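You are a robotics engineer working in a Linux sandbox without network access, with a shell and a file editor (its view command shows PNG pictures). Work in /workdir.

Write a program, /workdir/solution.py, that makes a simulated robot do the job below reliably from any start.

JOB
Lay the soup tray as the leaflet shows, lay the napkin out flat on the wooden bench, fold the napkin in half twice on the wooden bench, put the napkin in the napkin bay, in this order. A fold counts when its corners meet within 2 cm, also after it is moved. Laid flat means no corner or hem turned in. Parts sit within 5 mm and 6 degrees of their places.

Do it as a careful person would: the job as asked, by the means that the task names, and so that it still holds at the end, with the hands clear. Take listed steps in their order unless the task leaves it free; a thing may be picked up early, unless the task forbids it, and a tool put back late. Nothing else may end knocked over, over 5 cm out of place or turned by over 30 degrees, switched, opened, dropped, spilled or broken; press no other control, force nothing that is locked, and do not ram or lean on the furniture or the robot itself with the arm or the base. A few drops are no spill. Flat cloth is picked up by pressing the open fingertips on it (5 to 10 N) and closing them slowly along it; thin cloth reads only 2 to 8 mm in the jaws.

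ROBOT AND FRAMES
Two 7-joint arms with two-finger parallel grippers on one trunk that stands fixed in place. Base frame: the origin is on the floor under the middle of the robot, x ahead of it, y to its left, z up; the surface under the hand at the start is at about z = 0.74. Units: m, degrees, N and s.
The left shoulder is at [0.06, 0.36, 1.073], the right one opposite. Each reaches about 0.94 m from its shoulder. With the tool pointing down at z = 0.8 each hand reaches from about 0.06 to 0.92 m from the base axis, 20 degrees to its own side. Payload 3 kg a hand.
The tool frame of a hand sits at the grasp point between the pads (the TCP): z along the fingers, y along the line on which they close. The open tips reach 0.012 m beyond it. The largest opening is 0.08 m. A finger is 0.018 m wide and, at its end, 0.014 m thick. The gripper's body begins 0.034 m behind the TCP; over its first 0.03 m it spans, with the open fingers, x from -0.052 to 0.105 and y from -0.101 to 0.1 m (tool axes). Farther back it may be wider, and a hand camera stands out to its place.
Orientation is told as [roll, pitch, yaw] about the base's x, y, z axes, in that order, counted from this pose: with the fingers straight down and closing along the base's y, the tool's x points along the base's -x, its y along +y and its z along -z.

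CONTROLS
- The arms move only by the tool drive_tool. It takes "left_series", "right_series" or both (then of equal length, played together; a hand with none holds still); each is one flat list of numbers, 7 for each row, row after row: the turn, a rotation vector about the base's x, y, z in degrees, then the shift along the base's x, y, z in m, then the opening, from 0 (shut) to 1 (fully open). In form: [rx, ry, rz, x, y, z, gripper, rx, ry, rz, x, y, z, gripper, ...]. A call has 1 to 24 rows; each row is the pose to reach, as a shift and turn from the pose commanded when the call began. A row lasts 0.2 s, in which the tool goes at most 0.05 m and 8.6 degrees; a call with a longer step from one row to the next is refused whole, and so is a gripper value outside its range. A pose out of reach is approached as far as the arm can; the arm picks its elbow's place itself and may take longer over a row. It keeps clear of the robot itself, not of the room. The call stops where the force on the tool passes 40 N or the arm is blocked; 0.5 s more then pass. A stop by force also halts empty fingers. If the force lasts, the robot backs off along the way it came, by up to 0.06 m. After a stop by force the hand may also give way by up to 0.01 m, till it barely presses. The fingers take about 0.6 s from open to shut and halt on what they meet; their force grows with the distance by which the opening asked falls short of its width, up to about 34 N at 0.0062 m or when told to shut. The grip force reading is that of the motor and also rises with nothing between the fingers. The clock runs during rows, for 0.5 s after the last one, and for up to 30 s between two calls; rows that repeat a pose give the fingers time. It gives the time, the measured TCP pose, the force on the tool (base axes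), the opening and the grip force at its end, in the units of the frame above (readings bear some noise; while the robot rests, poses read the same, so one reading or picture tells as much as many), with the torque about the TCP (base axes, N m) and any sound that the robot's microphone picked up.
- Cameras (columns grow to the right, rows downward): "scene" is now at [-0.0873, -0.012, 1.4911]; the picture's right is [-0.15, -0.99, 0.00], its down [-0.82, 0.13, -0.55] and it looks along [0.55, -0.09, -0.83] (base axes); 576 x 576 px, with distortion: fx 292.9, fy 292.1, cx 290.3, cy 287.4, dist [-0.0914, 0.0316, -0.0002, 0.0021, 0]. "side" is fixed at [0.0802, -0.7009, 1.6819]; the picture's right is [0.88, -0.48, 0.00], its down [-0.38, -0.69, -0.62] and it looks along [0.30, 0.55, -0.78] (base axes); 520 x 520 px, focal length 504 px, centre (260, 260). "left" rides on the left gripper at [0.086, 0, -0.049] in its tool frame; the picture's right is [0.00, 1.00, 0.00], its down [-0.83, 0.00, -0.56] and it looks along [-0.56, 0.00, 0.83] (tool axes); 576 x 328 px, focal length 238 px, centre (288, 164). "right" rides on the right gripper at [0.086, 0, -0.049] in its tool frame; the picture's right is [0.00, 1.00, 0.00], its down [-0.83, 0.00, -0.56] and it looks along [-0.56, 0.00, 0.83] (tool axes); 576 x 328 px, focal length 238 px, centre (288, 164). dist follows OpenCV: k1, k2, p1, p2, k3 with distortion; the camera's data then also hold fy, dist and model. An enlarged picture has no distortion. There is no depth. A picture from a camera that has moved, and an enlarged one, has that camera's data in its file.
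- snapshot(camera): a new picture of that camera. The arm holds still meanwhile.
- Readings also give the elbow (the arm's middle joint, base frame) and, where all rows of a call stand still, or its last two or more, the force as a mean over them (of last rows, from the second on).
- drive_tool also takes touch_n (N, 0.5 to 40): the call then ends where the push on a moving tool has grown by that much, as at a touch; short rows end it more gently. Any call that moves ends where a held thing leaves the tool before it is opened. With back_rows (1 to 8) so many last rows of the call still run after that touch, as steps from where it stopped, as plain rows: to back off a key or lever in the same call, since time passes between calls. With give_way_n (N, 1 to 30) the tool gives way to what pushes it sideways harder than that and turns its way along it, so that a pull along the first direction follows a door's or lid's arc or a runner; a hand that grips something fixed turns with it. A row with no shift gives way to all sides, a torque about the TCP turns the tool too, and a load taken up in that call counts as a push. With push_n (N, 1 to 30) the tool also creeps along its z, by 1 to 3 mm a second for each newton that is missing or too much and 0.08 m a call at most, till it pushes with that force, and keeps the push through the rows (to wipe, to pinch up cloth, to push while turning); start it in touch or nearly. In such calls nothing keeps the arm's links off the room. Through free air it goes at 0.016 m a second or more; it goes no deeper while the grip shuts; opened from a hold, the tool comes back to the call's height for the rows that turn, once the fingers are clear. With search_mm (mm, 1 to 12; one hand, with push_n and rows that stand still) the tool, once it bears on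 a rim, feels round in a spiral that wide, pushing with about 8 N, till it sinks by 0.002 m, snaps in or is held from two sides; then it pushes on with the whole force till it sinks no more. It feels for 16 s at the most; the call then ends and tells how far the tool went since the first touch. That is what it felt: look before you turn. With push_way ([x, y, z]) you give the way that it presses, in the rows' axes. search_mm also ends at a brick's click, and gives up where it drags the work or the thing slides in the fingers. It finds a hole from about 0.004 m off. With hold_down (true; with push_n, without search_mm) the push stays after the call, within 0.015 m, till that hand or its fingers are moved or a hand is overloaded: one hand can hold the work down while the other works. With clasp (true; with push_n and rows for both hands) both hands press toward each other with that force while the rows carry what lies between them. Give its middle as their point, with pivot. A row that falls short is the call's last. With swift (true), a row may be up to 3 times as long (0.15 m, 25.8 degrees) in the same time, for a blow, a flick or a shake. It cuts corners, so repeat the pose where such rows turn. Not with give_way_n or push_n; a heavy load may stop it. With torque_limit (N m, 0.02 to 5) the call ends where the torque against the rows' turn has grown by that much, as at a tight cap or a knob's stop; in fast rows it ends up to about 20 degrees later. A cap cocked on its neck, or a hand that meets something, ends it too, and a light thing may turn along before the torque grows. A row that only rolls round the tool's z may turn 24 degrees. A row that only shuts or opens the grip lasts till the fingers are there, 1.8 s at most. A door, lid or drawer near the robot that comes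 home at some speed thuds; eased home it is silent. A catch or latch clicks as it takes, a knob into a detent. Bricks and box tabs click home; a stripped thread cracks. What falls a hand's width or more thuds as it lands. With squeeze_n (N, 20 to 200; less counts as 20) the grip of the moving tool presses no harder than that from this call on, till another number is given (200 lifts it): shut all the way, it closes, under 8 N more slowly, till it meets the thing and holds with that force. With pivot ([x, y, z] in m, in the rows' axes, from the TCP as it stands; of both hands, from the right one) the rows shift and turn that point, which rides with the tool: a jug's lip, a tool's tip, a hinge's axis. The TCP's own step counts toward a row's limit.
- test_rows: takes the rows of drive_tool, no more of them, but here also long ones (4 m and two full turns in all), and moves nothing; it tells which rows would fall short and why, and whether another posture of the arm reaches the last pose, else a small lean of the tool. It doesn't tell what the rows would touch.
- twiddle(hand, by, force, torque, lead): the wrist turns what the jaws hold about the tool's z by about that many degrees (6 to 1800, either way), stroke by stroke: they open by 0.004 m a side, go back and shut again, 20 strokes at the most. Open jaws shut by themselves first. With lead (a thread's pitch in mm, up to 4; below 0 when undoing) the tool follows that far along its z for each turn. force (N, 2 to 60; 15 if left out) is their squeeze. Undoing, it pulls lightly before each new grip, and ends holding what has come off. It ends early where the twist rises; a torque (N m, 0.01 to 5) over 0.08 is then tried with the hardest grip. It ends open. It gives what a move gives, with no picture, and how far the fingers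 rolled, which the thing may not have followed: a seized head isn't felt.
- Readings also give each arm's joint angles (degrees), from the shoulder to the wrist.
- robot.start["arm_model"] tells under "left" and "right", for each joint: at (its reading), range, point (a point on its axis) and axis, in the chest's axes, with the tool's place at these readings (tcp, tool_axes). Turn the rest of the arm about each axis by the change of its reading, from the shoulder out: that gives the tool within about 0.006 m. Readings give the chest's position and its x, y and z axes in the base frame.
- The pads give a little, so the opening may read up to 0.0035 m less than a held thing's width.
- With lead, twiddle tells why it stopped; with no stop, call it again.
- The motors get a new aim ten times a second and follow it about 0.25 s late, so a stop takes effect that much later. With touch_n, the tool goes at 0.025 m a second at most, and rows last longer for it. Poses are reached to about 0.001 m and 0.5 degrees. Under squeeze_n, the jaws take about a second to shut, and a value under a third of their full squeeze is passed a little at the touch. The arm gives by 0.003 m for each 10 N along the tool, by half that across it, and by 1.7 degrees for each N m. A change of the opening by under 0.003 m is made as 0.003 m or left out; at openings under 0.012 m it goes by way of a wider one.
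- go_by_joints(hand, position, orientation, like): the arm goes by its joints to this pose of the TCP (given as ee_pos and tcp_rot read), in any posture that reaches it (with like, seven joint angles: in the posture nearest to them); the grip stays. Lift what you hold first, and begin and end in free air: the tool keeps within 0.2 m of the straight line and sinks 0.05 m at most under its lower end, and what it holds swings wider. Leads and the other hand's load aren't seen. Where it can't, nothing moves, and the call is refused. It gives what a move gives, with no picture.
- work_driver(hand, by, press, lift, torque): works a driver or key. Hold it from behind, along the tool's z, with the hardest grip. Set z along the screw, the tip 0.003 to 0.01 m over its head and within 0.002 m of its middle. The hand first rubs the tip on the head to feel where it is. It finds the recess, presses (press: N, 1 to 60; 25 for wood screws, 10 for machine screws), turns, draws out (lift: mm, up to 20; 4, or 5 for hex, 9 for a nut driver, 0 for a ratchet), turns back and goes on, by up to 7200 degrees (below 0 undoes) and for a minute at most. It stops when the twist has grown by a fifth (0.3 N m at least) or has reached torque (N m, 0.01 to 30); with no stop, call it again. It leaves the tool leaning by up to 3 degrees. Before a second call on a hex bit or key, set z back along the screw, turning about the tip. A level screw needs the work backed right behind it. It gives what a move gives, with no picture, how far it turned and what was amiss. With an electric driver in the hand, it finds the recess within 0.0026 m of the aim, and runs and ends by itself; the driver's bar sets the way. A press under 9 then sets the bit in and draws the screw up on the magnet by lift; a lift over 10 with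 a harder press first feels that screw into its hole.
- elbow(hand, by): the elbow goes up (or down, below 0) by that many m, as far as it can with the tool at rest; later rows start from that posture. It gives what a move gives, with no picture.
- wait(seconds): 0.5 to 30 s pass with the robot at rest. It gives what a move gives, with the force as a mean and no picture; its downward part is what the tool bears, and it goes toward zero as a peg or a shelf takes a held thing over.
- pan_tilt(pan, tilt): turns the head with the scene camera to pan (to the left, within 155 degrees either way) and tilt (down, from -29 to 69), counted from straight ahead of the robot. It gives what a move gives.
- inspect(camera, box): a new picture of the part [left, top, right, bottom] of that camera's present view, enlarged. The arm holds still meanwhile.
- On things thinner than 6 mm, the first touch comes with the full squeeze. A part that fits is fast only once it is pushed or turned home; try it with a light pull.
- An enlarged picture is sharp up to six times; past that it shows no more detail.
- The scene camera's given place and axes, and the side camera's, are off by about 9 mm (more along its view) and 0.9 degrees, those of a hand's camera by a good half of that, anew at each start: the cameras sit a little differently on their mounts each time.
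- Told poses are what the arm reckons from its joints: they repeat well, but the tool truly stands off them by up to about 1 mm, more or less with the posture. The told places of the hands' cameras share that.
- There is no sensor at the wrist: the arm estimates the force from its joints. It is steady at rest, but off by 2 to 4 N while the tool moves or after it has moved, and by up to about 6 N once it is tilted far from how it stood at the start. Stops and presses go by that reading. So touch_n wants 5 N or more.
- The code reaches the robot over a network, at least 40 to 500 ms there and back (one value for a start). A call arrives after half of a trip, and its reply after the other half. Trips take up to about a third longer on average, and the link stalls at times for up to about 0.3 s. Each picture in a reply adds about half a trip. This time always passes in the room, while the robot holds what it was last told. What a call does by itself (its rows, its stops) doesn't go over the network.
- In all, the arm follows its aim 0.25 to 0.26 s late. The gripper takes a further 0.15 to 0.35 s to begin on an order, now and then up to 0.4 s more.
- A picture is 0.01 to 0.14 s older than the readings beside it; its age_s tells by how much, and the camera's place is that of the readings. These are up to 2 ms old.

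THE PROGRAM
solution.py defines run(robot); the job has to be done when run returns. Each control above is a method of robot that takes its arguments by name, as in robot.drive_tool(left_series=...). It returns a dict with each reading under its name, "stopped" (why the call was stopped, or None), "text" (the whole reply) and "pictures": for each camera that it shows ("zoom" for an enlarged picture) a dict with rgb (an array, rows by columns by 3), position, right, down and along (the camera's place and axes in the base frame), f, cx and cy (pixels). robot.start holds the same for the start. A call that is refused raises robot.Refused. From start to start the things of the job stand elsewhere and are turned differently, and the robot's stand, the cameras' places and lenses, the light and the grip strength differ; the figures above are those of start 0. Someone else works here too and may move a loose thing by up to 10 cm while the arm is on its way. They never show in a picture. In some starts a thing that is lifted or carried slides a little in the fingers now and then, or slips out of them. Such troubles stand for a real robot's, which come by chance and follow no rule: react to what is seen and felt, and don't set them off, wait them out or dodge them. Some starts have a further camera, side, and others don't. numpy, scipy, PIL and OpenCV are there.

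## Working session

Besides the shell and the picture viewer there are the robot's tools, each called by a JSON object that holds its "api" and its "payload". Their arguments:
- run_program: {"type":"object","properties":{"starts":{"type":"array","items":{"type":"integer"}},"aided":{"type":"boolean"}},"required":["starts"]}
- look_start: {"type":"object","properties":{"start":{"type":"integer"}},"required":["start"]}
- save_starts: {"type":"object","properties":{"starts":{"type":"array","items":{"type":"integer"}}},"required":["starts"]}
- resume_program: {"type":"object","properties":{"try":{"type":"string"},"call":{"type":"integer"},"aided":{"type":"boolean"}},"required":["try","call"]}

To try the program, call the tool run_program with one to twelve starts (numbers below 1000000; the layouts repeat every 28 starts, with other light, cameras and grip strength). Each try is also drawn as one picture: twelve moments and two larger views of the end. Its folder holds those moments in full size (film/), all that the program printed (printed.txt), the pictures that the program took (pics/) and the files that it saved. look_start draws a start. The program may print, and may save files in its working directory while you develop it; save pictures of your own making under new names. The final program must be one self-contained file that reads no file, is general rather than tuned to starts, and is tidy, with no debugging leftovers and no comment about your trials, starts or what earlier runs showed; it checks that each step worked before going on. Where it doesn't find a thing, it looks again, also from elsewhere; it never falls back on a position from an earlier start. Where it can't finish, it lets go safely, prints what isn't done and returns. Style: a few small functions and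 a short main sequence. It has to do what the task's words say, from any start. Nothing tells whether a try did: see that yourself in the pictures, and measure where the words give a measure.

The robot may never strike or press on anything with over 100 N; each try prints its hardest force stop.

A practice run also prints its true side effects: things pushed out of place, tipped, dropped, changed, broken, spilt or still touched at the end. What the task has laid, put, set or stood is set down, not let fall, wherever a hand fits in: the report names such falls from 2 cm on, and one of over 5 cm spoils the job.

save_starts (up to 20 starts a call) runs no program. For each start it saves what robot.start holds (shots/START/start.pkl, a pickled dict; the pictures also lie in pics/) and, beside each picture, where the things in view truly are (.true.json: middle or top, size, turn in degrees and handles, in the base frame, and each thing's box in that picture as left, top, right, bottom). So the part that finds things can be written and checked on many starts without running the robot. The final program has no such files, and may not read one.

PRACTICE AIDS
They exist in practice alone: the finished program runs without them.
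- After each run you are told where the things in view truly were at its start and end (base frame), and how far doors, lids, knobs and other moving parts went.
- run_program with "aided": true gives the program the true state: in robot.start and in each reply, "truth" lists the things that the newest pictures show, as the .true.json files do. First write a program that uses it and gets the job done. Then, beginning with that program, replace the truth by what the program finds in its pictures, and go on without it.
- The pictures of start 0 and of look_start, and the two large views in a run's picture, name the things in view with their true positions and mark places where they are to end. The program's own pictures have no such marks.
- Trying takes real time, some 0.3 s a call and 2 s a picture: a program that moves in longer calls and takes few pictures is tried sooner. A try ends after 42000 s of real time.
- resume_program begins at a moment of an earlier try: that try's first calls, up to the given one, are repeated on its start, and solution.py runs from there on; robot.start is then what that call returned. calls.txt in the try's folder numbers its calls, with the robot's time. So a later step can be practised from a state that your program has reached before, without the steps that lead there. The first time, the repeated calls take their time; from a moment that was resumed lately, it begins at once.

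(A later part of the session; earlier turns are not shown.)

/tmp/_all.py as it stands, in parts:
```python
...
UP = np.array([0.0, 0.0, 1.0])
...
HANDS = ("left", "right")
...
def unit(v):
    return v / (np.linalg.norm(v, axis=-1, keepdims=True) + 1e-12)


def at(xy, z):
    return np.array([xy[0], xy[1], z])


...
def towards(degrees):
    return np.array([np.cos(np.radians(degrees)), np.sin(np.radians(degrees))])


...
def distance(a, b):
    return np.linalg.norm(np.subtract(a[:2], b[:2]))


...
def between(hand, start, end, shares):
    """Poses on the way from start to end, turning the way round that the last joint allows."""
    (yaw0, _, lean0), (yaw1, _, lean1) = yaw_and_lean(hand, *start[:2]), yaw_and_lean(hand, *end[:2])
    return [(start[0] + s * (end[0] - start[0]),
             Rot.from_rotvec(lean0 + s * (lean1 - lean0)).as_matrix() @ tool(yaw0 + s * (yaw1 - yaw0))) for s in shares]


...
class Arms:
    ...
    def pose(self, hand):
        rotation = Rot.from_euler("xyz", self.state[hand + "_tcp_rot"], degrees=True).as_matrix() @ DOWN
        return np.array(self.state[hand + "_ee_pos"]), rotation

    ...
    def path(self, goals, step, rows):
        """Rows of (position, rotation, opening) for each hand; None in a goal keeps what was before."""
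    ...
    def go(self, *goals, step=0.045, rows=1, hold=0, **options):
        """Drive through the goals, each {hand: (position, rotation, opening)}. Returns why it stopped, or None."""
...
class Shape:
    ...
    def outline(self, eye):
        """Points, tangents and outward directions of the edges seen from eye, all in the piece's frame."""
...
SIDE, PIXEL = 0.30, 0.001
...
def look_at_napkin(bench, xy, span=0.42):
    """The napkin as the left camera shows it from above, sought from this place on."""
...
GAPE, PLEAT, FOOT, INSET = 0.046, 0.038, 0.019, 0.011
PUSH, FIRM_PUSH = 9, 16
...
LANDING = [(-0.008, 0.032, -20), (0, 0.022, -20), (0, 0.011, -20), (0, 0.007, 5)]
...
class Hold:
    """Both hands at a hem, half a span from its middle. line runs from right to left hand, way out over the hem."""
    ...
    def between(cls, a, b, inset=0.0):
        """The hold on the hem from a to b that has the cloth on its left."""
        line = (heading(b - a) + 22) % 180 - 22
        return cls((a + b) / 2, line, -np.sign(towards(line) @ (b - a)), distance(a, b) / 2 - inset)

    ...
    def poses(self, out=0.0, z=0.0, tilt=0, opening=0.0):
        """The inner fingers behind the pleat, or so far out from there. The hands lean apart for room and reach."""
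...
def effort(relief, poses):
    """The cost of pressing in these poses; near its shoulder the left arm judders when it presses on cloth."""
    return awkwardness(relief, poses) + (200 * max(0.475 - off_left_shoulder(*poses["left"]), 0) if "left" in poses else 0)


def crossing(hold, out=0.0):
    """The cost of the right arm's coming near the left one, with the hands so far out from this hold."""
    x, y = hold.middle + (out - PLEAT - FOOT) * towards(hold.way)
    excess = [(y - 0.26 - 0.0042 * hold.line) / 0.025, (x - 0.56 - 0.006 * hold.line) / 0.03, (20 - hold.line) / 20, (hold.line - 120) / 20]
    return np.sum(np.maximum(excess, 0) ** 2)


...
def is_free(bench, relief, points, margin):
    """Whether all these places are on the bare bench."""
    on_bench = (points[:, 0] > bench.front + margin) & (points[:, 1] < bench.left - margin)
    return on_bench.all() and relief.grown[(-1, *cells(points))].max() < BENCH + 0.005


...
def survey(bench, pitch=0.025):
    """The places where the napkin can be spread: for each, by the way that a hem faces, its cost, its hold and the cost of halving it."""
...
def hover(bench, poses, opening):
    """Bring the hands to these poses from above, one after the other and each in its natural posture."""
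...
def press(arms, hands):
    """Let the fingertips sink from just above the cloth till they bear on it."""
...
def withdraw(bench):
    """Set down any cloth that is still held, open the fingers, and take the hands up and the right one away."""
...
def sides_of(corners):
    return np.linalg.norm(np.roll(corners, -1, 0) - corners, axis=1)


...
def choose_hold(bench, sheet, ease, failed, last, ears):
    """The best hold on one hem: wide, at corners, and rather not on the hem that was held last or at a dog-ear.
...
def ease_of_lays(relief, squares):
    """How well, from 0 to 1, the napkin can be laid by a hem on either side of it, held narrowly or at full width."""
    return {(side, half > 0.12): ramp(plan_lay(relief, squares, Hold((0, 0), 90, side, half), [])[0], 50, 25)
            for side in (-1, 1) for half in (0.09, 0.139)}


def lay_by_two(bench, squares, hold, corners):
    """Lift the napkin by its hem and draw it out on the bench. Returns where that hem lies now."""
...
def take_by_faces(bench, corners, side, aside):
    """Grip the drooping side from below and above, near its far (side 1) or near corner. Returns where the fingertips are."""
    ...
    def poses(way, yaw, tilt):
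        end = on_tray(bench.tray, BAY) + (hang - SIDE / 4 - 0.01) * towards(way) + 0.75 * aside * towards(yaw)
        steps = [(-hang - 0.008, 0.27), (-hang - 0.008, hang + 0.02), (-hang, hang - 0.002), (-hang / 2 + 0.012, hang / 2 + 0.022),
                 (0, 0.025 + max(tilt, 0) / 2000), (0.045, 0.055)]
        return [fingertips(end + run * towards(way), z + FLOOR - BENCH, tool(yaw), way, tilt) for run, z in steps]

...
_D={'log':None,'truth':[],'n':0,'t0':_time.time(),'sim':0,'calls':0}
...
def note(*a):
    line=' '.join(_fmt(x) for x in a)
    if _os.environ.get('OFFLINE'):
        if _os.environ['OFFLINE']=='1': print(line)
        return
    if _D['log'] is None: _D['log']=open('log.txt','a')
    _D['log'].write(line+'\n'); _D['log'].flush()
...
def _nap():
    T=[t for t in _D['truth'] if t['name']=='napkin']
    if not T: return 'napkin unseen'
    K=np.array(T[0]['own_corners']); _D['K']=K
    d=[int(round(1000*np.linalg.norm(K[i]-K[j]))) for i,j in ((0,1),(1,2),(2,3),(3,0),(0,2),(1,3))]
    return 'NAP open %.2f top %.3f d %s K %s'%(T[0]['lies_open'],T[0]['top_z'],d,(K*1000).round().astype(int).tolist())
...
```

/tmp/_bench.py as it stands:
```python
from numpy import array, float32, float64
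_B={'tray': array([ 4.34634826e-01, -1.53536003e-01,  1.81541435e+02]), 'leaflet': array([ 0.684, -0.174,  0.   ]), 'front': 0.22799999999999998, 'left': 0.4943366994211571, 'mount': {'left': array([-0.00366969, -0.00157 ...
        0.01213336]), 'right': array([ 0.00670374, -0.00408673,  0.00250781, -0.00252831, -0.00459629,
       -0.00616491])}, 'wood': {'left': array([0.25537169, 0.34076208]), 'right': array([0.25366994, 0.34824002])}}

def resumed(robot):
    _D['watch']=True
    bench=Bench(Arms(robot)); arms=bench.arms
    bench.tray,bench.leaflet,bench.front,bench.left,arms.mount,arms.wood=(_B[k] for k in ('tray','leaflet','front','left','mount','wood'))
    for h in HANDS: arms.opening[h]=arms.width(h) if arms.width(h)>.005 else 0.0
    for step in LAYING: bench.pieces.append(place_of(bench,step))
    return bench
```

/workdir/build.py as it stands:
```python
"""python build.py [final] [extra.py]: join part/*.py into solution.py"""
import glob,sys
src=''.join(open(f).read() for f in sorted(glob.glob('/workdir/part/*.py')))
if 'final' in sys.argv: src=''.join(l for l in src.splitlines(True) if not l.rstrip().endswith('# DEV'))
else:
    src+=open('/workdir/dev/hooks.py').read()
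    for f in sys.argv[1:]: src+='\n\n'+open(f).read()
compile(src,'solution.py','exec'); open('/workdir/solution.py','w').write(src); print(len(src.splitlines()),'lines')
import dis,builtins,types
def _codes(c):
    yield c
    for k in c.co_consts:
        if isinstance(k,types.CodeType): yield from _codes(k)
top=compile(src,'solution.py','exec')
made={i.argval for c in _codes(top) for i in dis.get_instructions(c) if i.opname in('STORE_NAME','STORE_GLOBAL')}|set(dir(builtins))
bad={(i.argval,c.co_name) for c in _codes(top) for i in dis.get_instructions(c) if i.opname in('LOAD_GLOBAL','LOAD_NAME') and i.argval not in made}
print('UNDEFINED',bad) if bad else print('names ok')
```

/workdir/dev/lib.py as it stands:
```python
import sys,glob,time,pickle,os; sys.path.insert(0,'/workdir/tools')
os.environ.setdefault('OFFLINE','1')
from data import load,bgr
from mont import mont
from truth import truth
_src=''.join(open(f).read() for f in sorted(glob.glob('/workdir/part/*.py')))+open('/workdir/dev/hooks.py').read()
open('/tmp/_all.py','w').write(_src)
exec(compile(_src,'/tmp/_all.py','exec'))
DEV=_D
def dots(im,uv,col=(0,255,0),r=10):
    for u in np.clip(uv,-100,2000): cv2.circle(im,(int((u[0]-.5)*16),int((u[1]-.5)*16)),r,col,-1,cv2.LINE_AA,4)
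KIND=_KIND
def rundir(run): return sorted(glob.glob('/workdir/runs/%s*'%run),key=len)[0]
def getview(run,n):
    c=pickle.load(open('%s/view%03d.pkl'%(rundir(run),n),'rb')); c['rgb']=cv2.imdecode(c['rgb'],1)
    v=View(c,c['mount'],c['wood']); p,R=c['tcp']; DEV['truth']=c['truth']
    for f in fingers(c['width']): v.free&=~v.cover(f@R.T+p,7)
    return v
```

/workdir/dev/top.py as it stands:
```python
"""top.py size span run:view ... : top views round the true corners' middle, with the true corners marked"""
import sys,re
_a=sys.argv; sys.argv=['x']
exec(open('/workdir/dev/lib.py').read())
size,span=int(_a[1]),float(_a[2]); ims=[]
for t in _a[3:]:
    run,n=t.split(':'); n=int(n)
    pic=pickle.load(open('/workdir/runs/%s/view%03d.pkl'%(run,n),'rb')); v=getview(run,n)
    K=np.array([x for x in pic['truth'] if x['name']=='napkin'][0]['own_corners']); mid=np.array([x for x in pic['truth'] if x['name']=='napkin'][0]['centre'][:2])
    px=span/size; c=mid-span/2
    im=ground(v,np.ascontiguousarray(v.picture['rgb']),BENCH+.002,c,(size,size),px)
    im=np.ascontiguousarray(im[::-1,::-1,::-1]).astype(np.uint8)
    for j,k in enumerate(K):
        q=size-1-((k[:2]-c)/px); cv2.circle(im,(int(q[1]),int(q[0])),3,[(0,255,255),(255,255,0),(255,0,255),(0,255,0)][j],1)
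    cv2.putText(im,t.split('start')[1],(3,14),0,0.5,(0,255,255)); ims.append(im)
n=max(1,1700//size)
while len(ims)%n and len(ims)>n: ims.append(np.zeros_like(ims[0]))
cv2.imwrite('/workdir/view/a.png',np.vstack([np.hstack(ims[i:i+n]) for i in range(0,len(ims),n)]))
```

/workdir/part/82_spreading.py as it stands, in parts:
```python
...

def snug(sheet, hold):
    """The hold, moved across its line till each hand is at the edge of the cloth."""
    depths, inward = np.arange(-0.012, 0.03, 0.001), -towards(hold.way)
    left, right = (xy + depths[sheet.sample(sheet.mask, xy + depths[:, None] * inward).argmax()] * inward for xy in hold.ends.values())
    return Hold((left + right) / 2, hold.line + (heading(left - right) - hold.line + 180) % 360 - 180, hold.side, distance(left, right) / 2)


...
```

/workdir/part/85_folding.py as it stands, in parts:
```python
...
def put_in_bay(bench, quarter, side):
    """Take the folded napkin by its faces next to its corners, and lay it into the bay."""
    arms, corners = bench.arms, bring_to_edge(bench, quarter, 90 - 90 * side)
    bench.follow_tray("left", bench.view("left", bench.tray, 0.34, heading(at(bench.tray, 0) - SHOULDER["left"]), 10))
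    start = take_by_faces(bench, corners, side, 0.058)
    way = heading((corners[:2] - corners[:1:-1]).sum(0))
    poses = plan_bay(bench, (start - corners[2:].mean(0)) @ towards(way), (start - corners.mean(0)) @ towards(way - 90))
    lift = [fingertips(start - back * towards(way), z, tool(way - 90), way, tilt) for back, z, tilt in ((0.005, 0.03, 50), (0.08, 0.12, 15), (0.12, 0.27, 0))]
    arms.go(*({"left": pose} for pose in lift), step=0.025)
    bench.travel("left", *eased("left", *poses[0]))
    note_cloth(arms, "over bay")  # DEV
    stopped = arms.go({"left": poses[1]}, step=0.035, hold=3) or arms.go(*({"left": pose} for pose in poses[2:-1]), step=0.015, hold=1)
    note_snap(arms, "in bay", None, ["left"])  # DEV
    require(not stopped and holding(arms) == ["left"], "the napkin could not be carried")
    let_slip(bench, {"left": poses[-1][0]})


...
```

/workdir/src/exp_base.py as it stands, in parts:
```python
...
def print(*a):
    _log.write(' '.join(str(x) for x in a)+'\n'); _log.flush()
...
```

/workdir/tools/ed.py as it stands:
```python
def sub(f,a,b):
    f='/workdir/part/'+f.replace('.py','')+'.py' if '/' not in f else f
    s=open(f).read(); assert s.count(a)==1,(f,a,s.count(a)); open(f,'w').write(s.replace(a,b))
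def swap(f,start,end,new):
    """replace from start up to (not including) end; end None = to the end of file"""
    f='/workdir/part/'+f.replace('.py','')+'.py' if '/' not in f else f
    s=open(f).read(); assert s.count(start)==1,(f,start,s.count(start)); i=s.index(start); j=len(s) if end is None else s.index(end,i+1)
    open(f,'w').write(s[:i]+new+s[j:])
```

View /workdir/view/a.png

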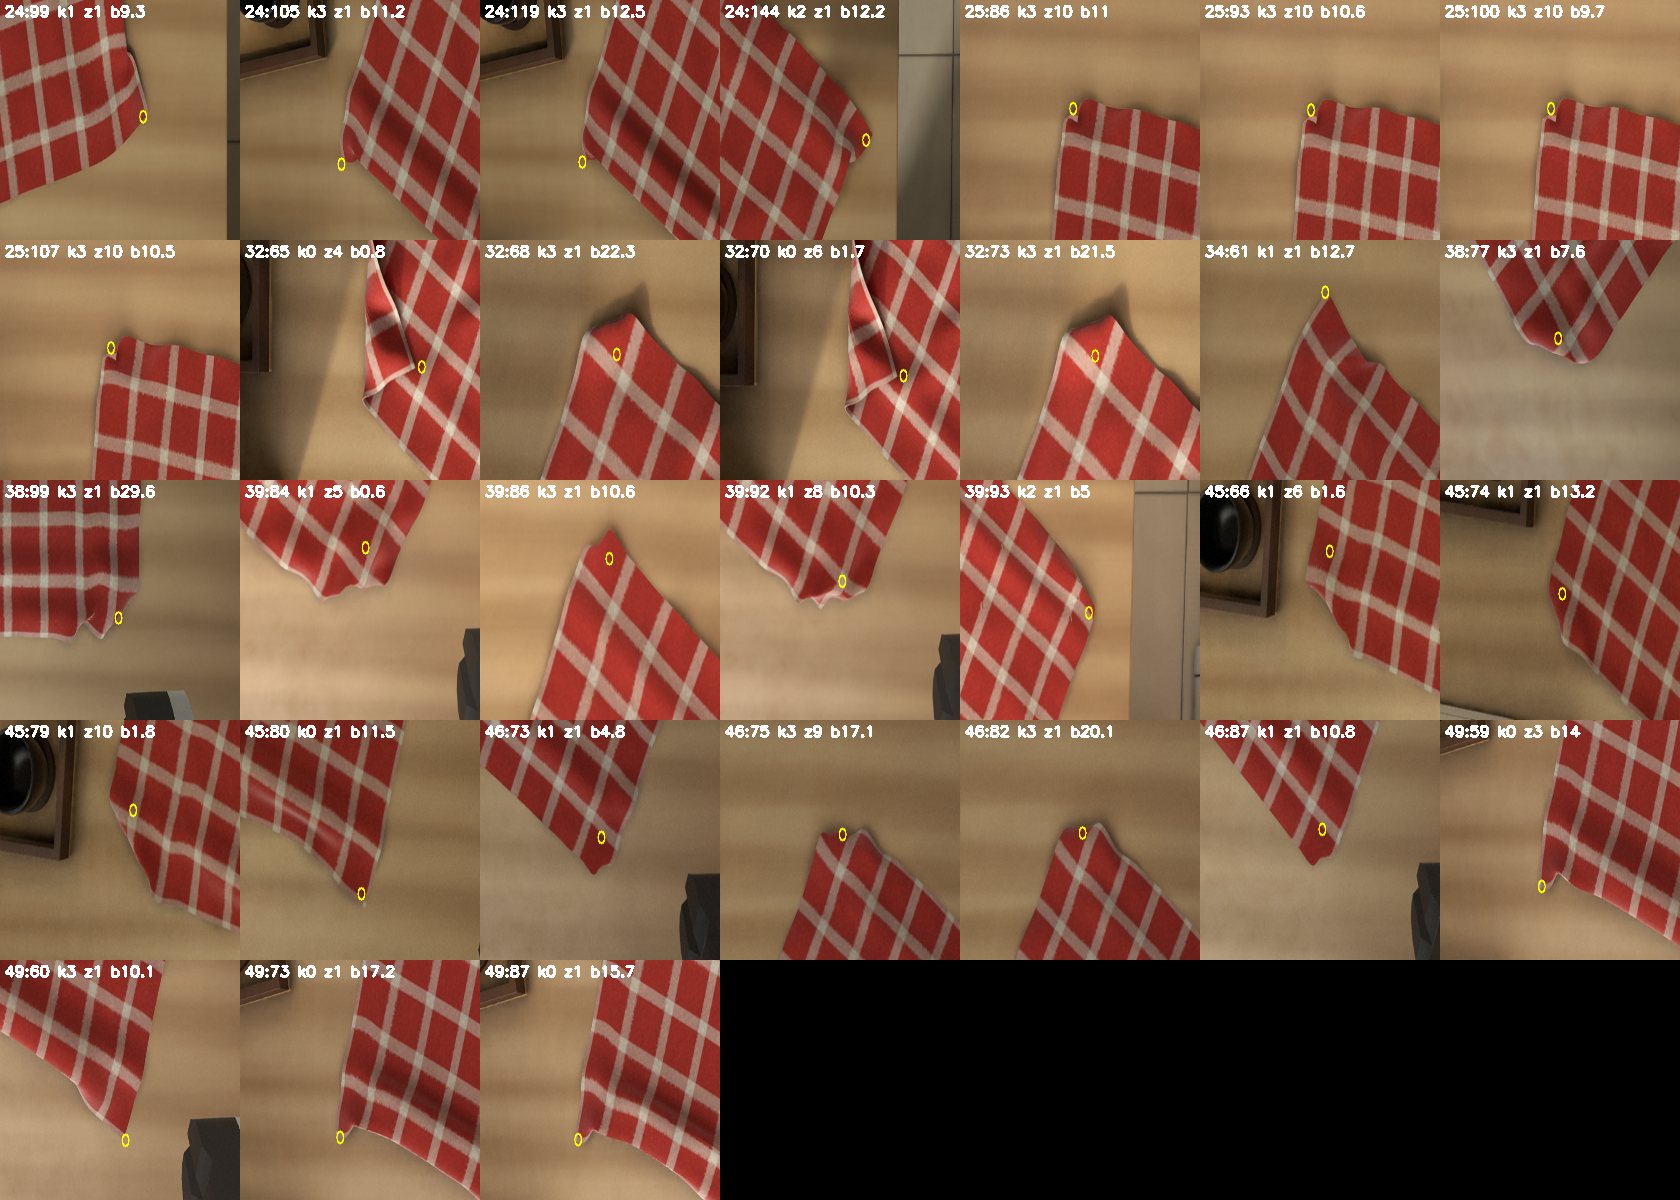

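```bash
cd /workdir
python - <<'E'
import sys; sys.path.insert(0,'/workdir/tools')
from ed import *
sub('85_folding','take_by_faces(bench, corners, side, 0.058)','take_by_faces(bench, corners, side, 0.045)')
sub('82_spreading','def snug(','''def smoothing(pin, start, run):
    """The poses of a stroke from start that leads so far away from the hand at pin: the stroking hand, and both hands before and after."""
    holds = [Hold.between(pin, start + out * unit(start - pin)) for out in (0, run)]
    hand = min(HANDS, key=lambda hand: distance(holds[0].ends[hand], start))
    before, after = (hold.poses(PLEAT + FOOT, 0.016) for hold in holds)
    return hand, before, {**before, hand: (at(before[hand][0][:2] + run * unit(start - pin), before[hand][0][2]), before[hand][1])}, holds[1]


def smooth(bench, pin, start, run):
    """Hold the napkin down at pin with one hand, and stroke it away from there with the other."""
    arms, (hand, before, after, _) = bench.arms, smoothing(pin, start, run)
    hover(bench, before, 0.0)
    press(arms, HANDS)
    arms.go({other: () for other in HANDS if other != hand}, rows=3, push_n=FIRM_PUSH - 2, hold_down=True)
    arms.go({hand: (at(after[hand][0], arms.pose(hand)[0][2]),)}, step=0.007, push_n=6)


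def snug(''')
E
cat dev/res.sh; ls dev/exp | tail -5; cat dev/exp/e77.py | head -30; grep -h "^kite" runs/089*/log.txt runs/083*/log.txt | uniq | paste -sd' '; cat dev/cloth_run.py | cut -c1-200 | head -30
```

```text
#!/bin/bash
# res.sh RUN exp.py : dev build for a resume, with the bench of that run
cd /workdir
python - "$1" <<'P' > /tmp/_bench.py
import sys,pickle,glob,numpy as np
d=pickle.load(open(sorted(glob.glob('/workdir/runs/%s*'%sys.argv[1]),key=len)[0]+'/bench.pkl','rb'))
print('from numpy import array, float32, float64\n_B=%r'%{k:(v if not isinstance(v,np.floating) else float(v)) for k,v in d.items()})
print('''
def resumed(robot):
    _D['watch']=True
    bench=Bench(Arms(robot)); arms=bench.arms
    bench.tray,bench.leaflet,bench.front,bench.left,arms.mount,arms.wood=(_B[k] for k in ('tray','leaflet','front','left','mount','wood'))
    for h in HANDS: arms.opening[h]=arms.width(h) if arms.width(h)>.005 else 0.0
    for step in LAYING: bench.pieces.append(place_of(bench,step))
    return bench
''')
P
python build.py /tmp/_bench.py "${@:2}"
e86.py
e87.py
prim.py
prim2.py
prim3.py
def rep(arms,tag):
    r=arms.robot.snapshot(camera='scene'); _D['truth']=r.get('truth') or []; n=_nap(); K=_D['K']
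    print(tag.ljust(8),'STOP' if arms.state['stopped'] else '',[arms.width(h) for h in HANDS],n)
def hang_fold(bench,sheet,side,middle):
    arms=bench.arms; relief=bench.relief(); c=sheet.corners(90); m=(c+np.roll(c,-1,0))/2
    def across(a,b):
        h=Hold.between(a,b,INSET); h=Hold(h.middle,h.line,side,h.half)
        return h.to(h.middle+(FOOT+PLEAT/2)*towards(h.way),h.line)
    hold=min((across(m[0],m[2]),across(m[1],m[3])),key=lambda h:hold_effort(relief,h))
    print('hold',hold,hold_effort(relief,hold))
    hover(bench,hold.astride(0.045),GAPE)
    arms.go(hold.astride(0.012),hold=1); pinch(arms,HANDS,np.zeros(2)); rep(arms,'pinched')
    R=PLEAT+FOOT; D=SIDE/2-PLEAT/2; end=hold.to(np.array(middle),90)
    way=[hold.poses(PLEAT/2,0.05),hold.poses(PLEAT/2,D+0.04)]
    start,goal=hold.middle-(FOOT+PLEAT/2)*towards(hold.way),end.middle-(D+0.03)*towards(end.way)
    way+=[end.to(start+s*(goal-start),hold.line+s*(90-hold.line)).poses(R,D+0.04) for s in (0.33,0.67,1)]
    arms.go(*way,step=0.03,hold=3); rep(arms,'hang'); _snap(arms,'hang',['scene'])
    arms.go(*(end.poses(R+o,z,t) for o,z,t in ((-D-0.015,D,0),(-D/2-0.01,D/2+0.02,20),(0,0.035,38))),step=0.02,hold=1); rep(arms,'laid')
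    arms.go({h:(None,None,GAPE) for h in HANDS},rows=4,hold=2); rep(arms,'open')
    arms.go({h:(arms.pose(h)[0]-0.03*arms.pose(h)[1][:,2],) for h in HANDS},step=0.012,hold=1); rep(arms,'away')
    withdraw(bench)
    return look_at_napkin(bench,end.middle-SIDE/4*towards(end.way),0.3)
def run(robot):
    bench=resumed(robot); arms=bench.arms
    sheet=look_at_napkin(bench,(0.6,0.25)); rep(arms,'flat')
    strip=hang_fold(bench,sheet,-1,(0.58,0.3)); rep(arms,'strip')
kite ([0.47 0.1113] 240) 0 kite ([0.5 0.1625] 250) 0.04478 kite ([0.59 0.1234] 270) 0.7216 kite ([0.47 0.1011] 240) 0 kite ([0.5 0.1514] 250) 0.003237 kite ([0.5 0.1497] 250) 0.001076 kite ([0.5 0.1827] 250) 1.142 kite ([0.62 0.1905] 270) 22.36 kite ([0.53 0.2413] 240) 7.152 kite ([0.53 0.2127] 250) 1.819 kite ([0.5 0.1823] 250) 0.4751 kite ([0.5 0.2117] 240) 6.464 kite ([0.5 0.2117] 240) 7.064 kite ([0.65 0.4522] 40) 1.689 kite ([0.59 0.4404] 60) 0 kite ([0.5 0.6123] 70) 16.89 kite ([0.59 0.4502] 60) 0.01686 kite ([0.62 0.4823] 50) 1.516 kite ([0.65 0.3919] 30) 1.315 kite ([0.59 0.4247] 60) 0 kite ([0.59 0.3947] 50) 0.009351 kite ([0.59 0.4508] 50) 0.2543 kite ([0.59 0.3898] 50) 0.006752 kite ([0.59 0.4329] 50) 0.04428 kite ([0.59 0.4519] 60) 0.0246 kite ([0.59 0.4113] 60) 0
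import re as _re
def start_no(robot):
    m=_re.search(r'start(\d+)',_os.getcwd())
    key=tuple(np.round(robot.start['left_ee_pos'],3))
    return int(m[1]) if m else _STARTS.get(key,0)
def setup(robot):
    _D['watch']=True
    bench=Bench(Arms(robot))
    robot.pan_tilt(pan=22,tilt=52)
    bench.rest("right"); bench.find_tray("left"); bench.find_edges(); bench.rest("left")
    bench.find_tray("right"); bench.find_leaflet(); bench.travel("right",*STANDBY)
    for step in LAYING: bench.pieces.append(place_of(bench,step))
    _pickle.dump(dict(tray=bench.tray,leaflet=bench.leaflet,front=bench.front,left=bench.left,mount=bench.arms.mount,wood=bench.arms.wood),open('bench.pkl','wb'))
    return bench
def run(robot):
    global PLEAT,FOOT
    s=start_no(robot); note('start',s,_os.getcwd())
    _D['limit']=800; _D['snaps']=('in bay',)
    bench=setup(robot)
    try: serve_napkin(bench); note('DONE')
    except Unfinished as trouble: note('UNFINISHED',trouble)
    except Exception:
        import traceback; note('CRASH',traceback.format_exc())
_ORDER=[0,1,3,5,7,11,12,13,15,20,21,22]
_STARTS={(0.496, 0.175, 1.02): 0, (0.518, 0.177, 1.041): 1, (0.601, 0.231, 1.052): 2, (0.539, 0.196, 1.068): 3, (0.577, 0.224, 1.039): 4, (0.5, 0.152, 0.999): 5, (0.602, 0.341, 1.073): 6, (0.406, 0.05
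```

```bash
cd /workdir; python - <<'E'
import sys; sys.path.insert(0,'/workdir/tools')
from ed import *
swap('82_spreading','def smoothing(','def snug(','''class Stroke:
    """One hand holds the napkin down at pin while the other strokes it from start to end."""

    def __init__(self, pin, start, end):
        self.places, (hold, self.hold) = np.array([pin, start, end]), (Hold.between(pin, xy) for xy in (start, end))
        self.pinning, self.hand = sorted(HANDS, key=lambda hand: distance(hold.ends[hand], pin))
        self.before = hold.poses(PLEAT + FOOT, 0.016)
        position, rotation = self.before[self.hand]
        self.after = {**self.before, self.hand: (position + at(end - start, 0), rotation)}

    def cost(self, relief):
        return max(effort(relief, {hand: (p - 0.01 * UP, r) for hand, (p, r) in poses.items()})
                   for poses in (self.before, self.after)) + crossing(self.hold, PLEAT + FOOT)

    def make(self, bench):
        arms = bench.arms
        hover(bench, self.before, 0.0)
        press(arms, HANDS)
        arms.go({self.pinning: ()}, rows=3, push_n=14, hold_down=True)
        arms.go({self.hand: (at(self.after[self.hand][0], arms.pose(self.hand)[0][2]),)}, step=0.007, push_n=6)


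def choose_stroke(bench, sheet, ears, done):
    """The stroke from corner to corner that has most slack to take up and has not been done yet, or None; adds it to done."""
    relief, corners, best = bench.relief(), sheet.corners(90), (0.005, None)
    inward = unit(corners.mean(0) - corners)
    tips = sheet.outline[(sheet.outline @ inward.T).argmin(0)]
    note("tips", sides_of(tips), distance(tips[0], tips[2]), distance(tips[1], tips[3]))  # DEV
    for j, k in set(itertools.permutations(range(4), 2)) - set(done):
        across = (j - k) % 2 == 0
        slack = SIDE * 2 ** (across / 2) - 0.003 - distance(tips[j], tips[k]) + 0.012 * across * any(distance(xy, corners[k]) < 0.01 for xy in ears)
        pin, corner = tips[[j, k]] + 0.015 * inward[[j, k]]
        for beyond in (0.04, 0.025, 0.012):
            stroke = Stroke(pin, *(corner + out * unit(corner - pin) for out in (-0.045, beyond)))
            value = slack / (1 + ((k, j) in done) + 0.5 * across) * (0.8 + 5 * beyond) * (1 - stroke.cost(relief) / 12)
            if slack > 0 and value > best[0] and is_free(bench, relief, stroke.places, 0.005):
                best = value, stroke, (j, k)
    note("stroke", best[0], best[1] and (best[2], best[1].hand, float(best[1].hold.line), best[1].cost(relief), best[1].places))  # DEV
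    done += best[2:]
    return best[1]


''')
E
cat > dev/exp/e90.py <<'E'
def look(bench,near,tag):
    sheet=look_at_napkin(bench,near); print(tag,'v%d'%_D['n'],'%.3f'%sheet.share,_nap().split(' K ')[0]); return sheet
def run(robot):
    global set_down
    bench=resumed(robot); arms=bench.arms; squares=survey(bench); ease=ease_of_lays(bench.relief(),squares)
    def set_down(arms,end):
        arms.go(*(end.poses(*s) for s in LANDING[:3]),step=0.02,hold=1)
        arms.go({h:(None,None,0.03) for h in HANDS},rows=3)
    sheet=look(bench,(0.6,0.25),'flat'); last=None
    for _ in range(2):
        last=lay_by_two(bench,squares,*choose_hold(bench,sheet,ease,[],last,[])); withdraw(bench)
        sheet=look(bench,last.middle-SIDE/2*towards(last.way),'laid'); done=[]
        for _ in range(4):
            s=choose_stroke(bench,sheet,[],done)
            if not s: break
            s.make(bench); print('   forces',arms.state['left_contact_force'],arms.state['right_contact_force'],arms.state['stopped']); withdraw(bench); sheet=look(bench,sheet.middle,'stroked %s %s'%(done[-1],s.hand))
E
bash dev/res.sh 073_start1 dev/exp/e90.py
```

```text
2202 lines
names ok
```

{"api": "resume_program", "payload": {"try": "073_start1", "call": 131, "aided": true}}

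```text
start 1: the program ran to its end; ended at 491 s after 91 calls; force stops 0; side effects: none; picture: runs/090_start1/film.png
truly, at the start (base frame, m): soup tray middle [0.436, -0.153, 0.751], turned -178.0 degrees; straw bowl stand middle [0.281, -0.448, 0.762], turned -131.0 degrees; clay soup bowl middle [0.294, -0.688, 0.777], turned -140.0 degrees; soup bowl lid middle [0.443, -0.563, 0.771], turned -90.0 degrees; sauce dish middle [0.644, -0.555, 0.757], turned 13.0 degrees; sauce dish middle [0.577, -0.662, 0.767], turned 66.0 degrees; sauce dish middle [0.498, -0.635, 0.767], turned -90.0 degrees; cork coaster middle [0.43, -0.409, 0.754], turned 9.0 degrees; red clay tumbler middle [0.518, -0.459, 0.786], turned -90.0 degrees; salt shaker middle [0.656, -0.468, 0.769], turned -126.0 degrees; napkin middle [0.785, 0.268, 0.756], its own corners [[0.752, 0.24, 0.741], [0.739, 0.266, 0.772], [0.724, 0.328, 0.741], [0.876, 0.213, 0.741]], 28% lying open; wooden bench top [0.63, -0.2, 0.74], turned -90.0 degrees; napkin bay top [0.497, -0.105, 0.746], turned -178.0 degrees; tray leaflet middle [0.78, -0.171, 0.873], turned -90.0 degrees; table ware board middle [0.44, -0.545, 0.745], turned -90.0 degrees
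truly, at the end (base frame, m): soup tray middle [0.436, -0.153, 0.751], turned -178.0 degrees; straw bowl stand middle [0.281, -0.448, 0.762], turned -131.0 degrees; clay soup bowl middle [0.294, -0.688, 0.777], turned -140.0 degrees; soup bowl lid middle [0.443, -0.563, 0.771], turned -90.0 degrees; sauce dish middle [0.644, -0.555, 0.757], turned 13.0 degrees; sauce dish middle [0.577, -0.662, 0.767], turned 66.0 degrees; sauce dish middle [0.498, -0.635, 0.767], turned -90.0 degrees; cork coaster middle [0.43, -0.409, 0.754], turned 9.0 degrees; red clay tumbler middle [0.518, -0.459, 0.786], turned -90.0 degrees; salt shaker middle [0.656, -0.468, 0.769], turned -126.0 degrees; napkin middle [0.484, 0.205, 0.742], its own corners [[0.367, 0.044, 0.741], [0.642, 0.074, 0.741], [0.594, 0.37, 0.741], [0.312, 0.334, 0.741]], 90% lying open; wooden bench top [0.63, -0.2, 0.74], turned -90.0 degrees; napkin bay top [0.497, -0.105, 0.746], turned -178.0 degrees; tray leaflet middle [0.78, -0.171, 0.873], turned -90.0 degrees
flat v1 1.006 NAP open 0.99 top 0.751 d [303, 294, 304, 304, 429, 423]
laid v4 0.955 NAP open 0.94 top 0.754 d [286, 297, 289, 299, 418, 410]
   forces [-1.6, -7.8, 6.4] [-0.9, 0.6, 14.7] None
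stroked (3, 1) left v5 0.886 NAP open 0.87 top 0.752 d [282, 294, 292, 294, 383, 437]
   forces [-5.8, -4.0, 5.3] [0.8, 0.0, 13.4] None
stroked (2, 1) left v6 0.887 NAP open 0.87 top 0.752 d [274, 290, 295, 299, 381, 436]
   forces [-4.8, -1.6, 14.9] [3.3, 2.1, 4.9] None
stroked (0, 3) right v7 0.896 NAP open 0.89 top 0.753 d [278, 297, 295, 293, 384, 436]
laid v8 0.910 NAP open 0.90 top 0.759 d [277, 300, 284, 295, 397, 420]
```

```bash
cd /workdir; grep -E "^(tips|stroke)" runs/090_start1/log.txt | cut -c1-200; python dev/top.py 420 0.46 090_start1:{4,5,6,7}
```

```text
tips [0.2806 0.293 0.2803 0.2937] 0.4099 0.4017
stroke 0.01306 ((3 1) left 64.69 0 [0.5045 0.0542 0.6442 0.3495 0.6805 0.4264])
tips [0.2842 0.2885 0.2747 0.2897] 0.3734 0.4288
stroke 0.008212 ((2 1) left 27.61 0.393 [0.4251 0.2902 0.6219 0.3932 0.6973 0.4326])
tips [0.2882 0.2928 0.2688 0.2859] 0.3742 0.4271
stroke 0.009995 ((0 3) right 23.61 0.3 [0.7474 0.1654 0.546 0.0774 0.4819 0.0494])
tips [0.2857 0.2877 0.2715 0.2933] 0.3753 0.4279
stroke 0.005 None
tips [0.2937 0.2783 0.2891 0.2672] 0.4097 0.388
stroke 0.005 None
```

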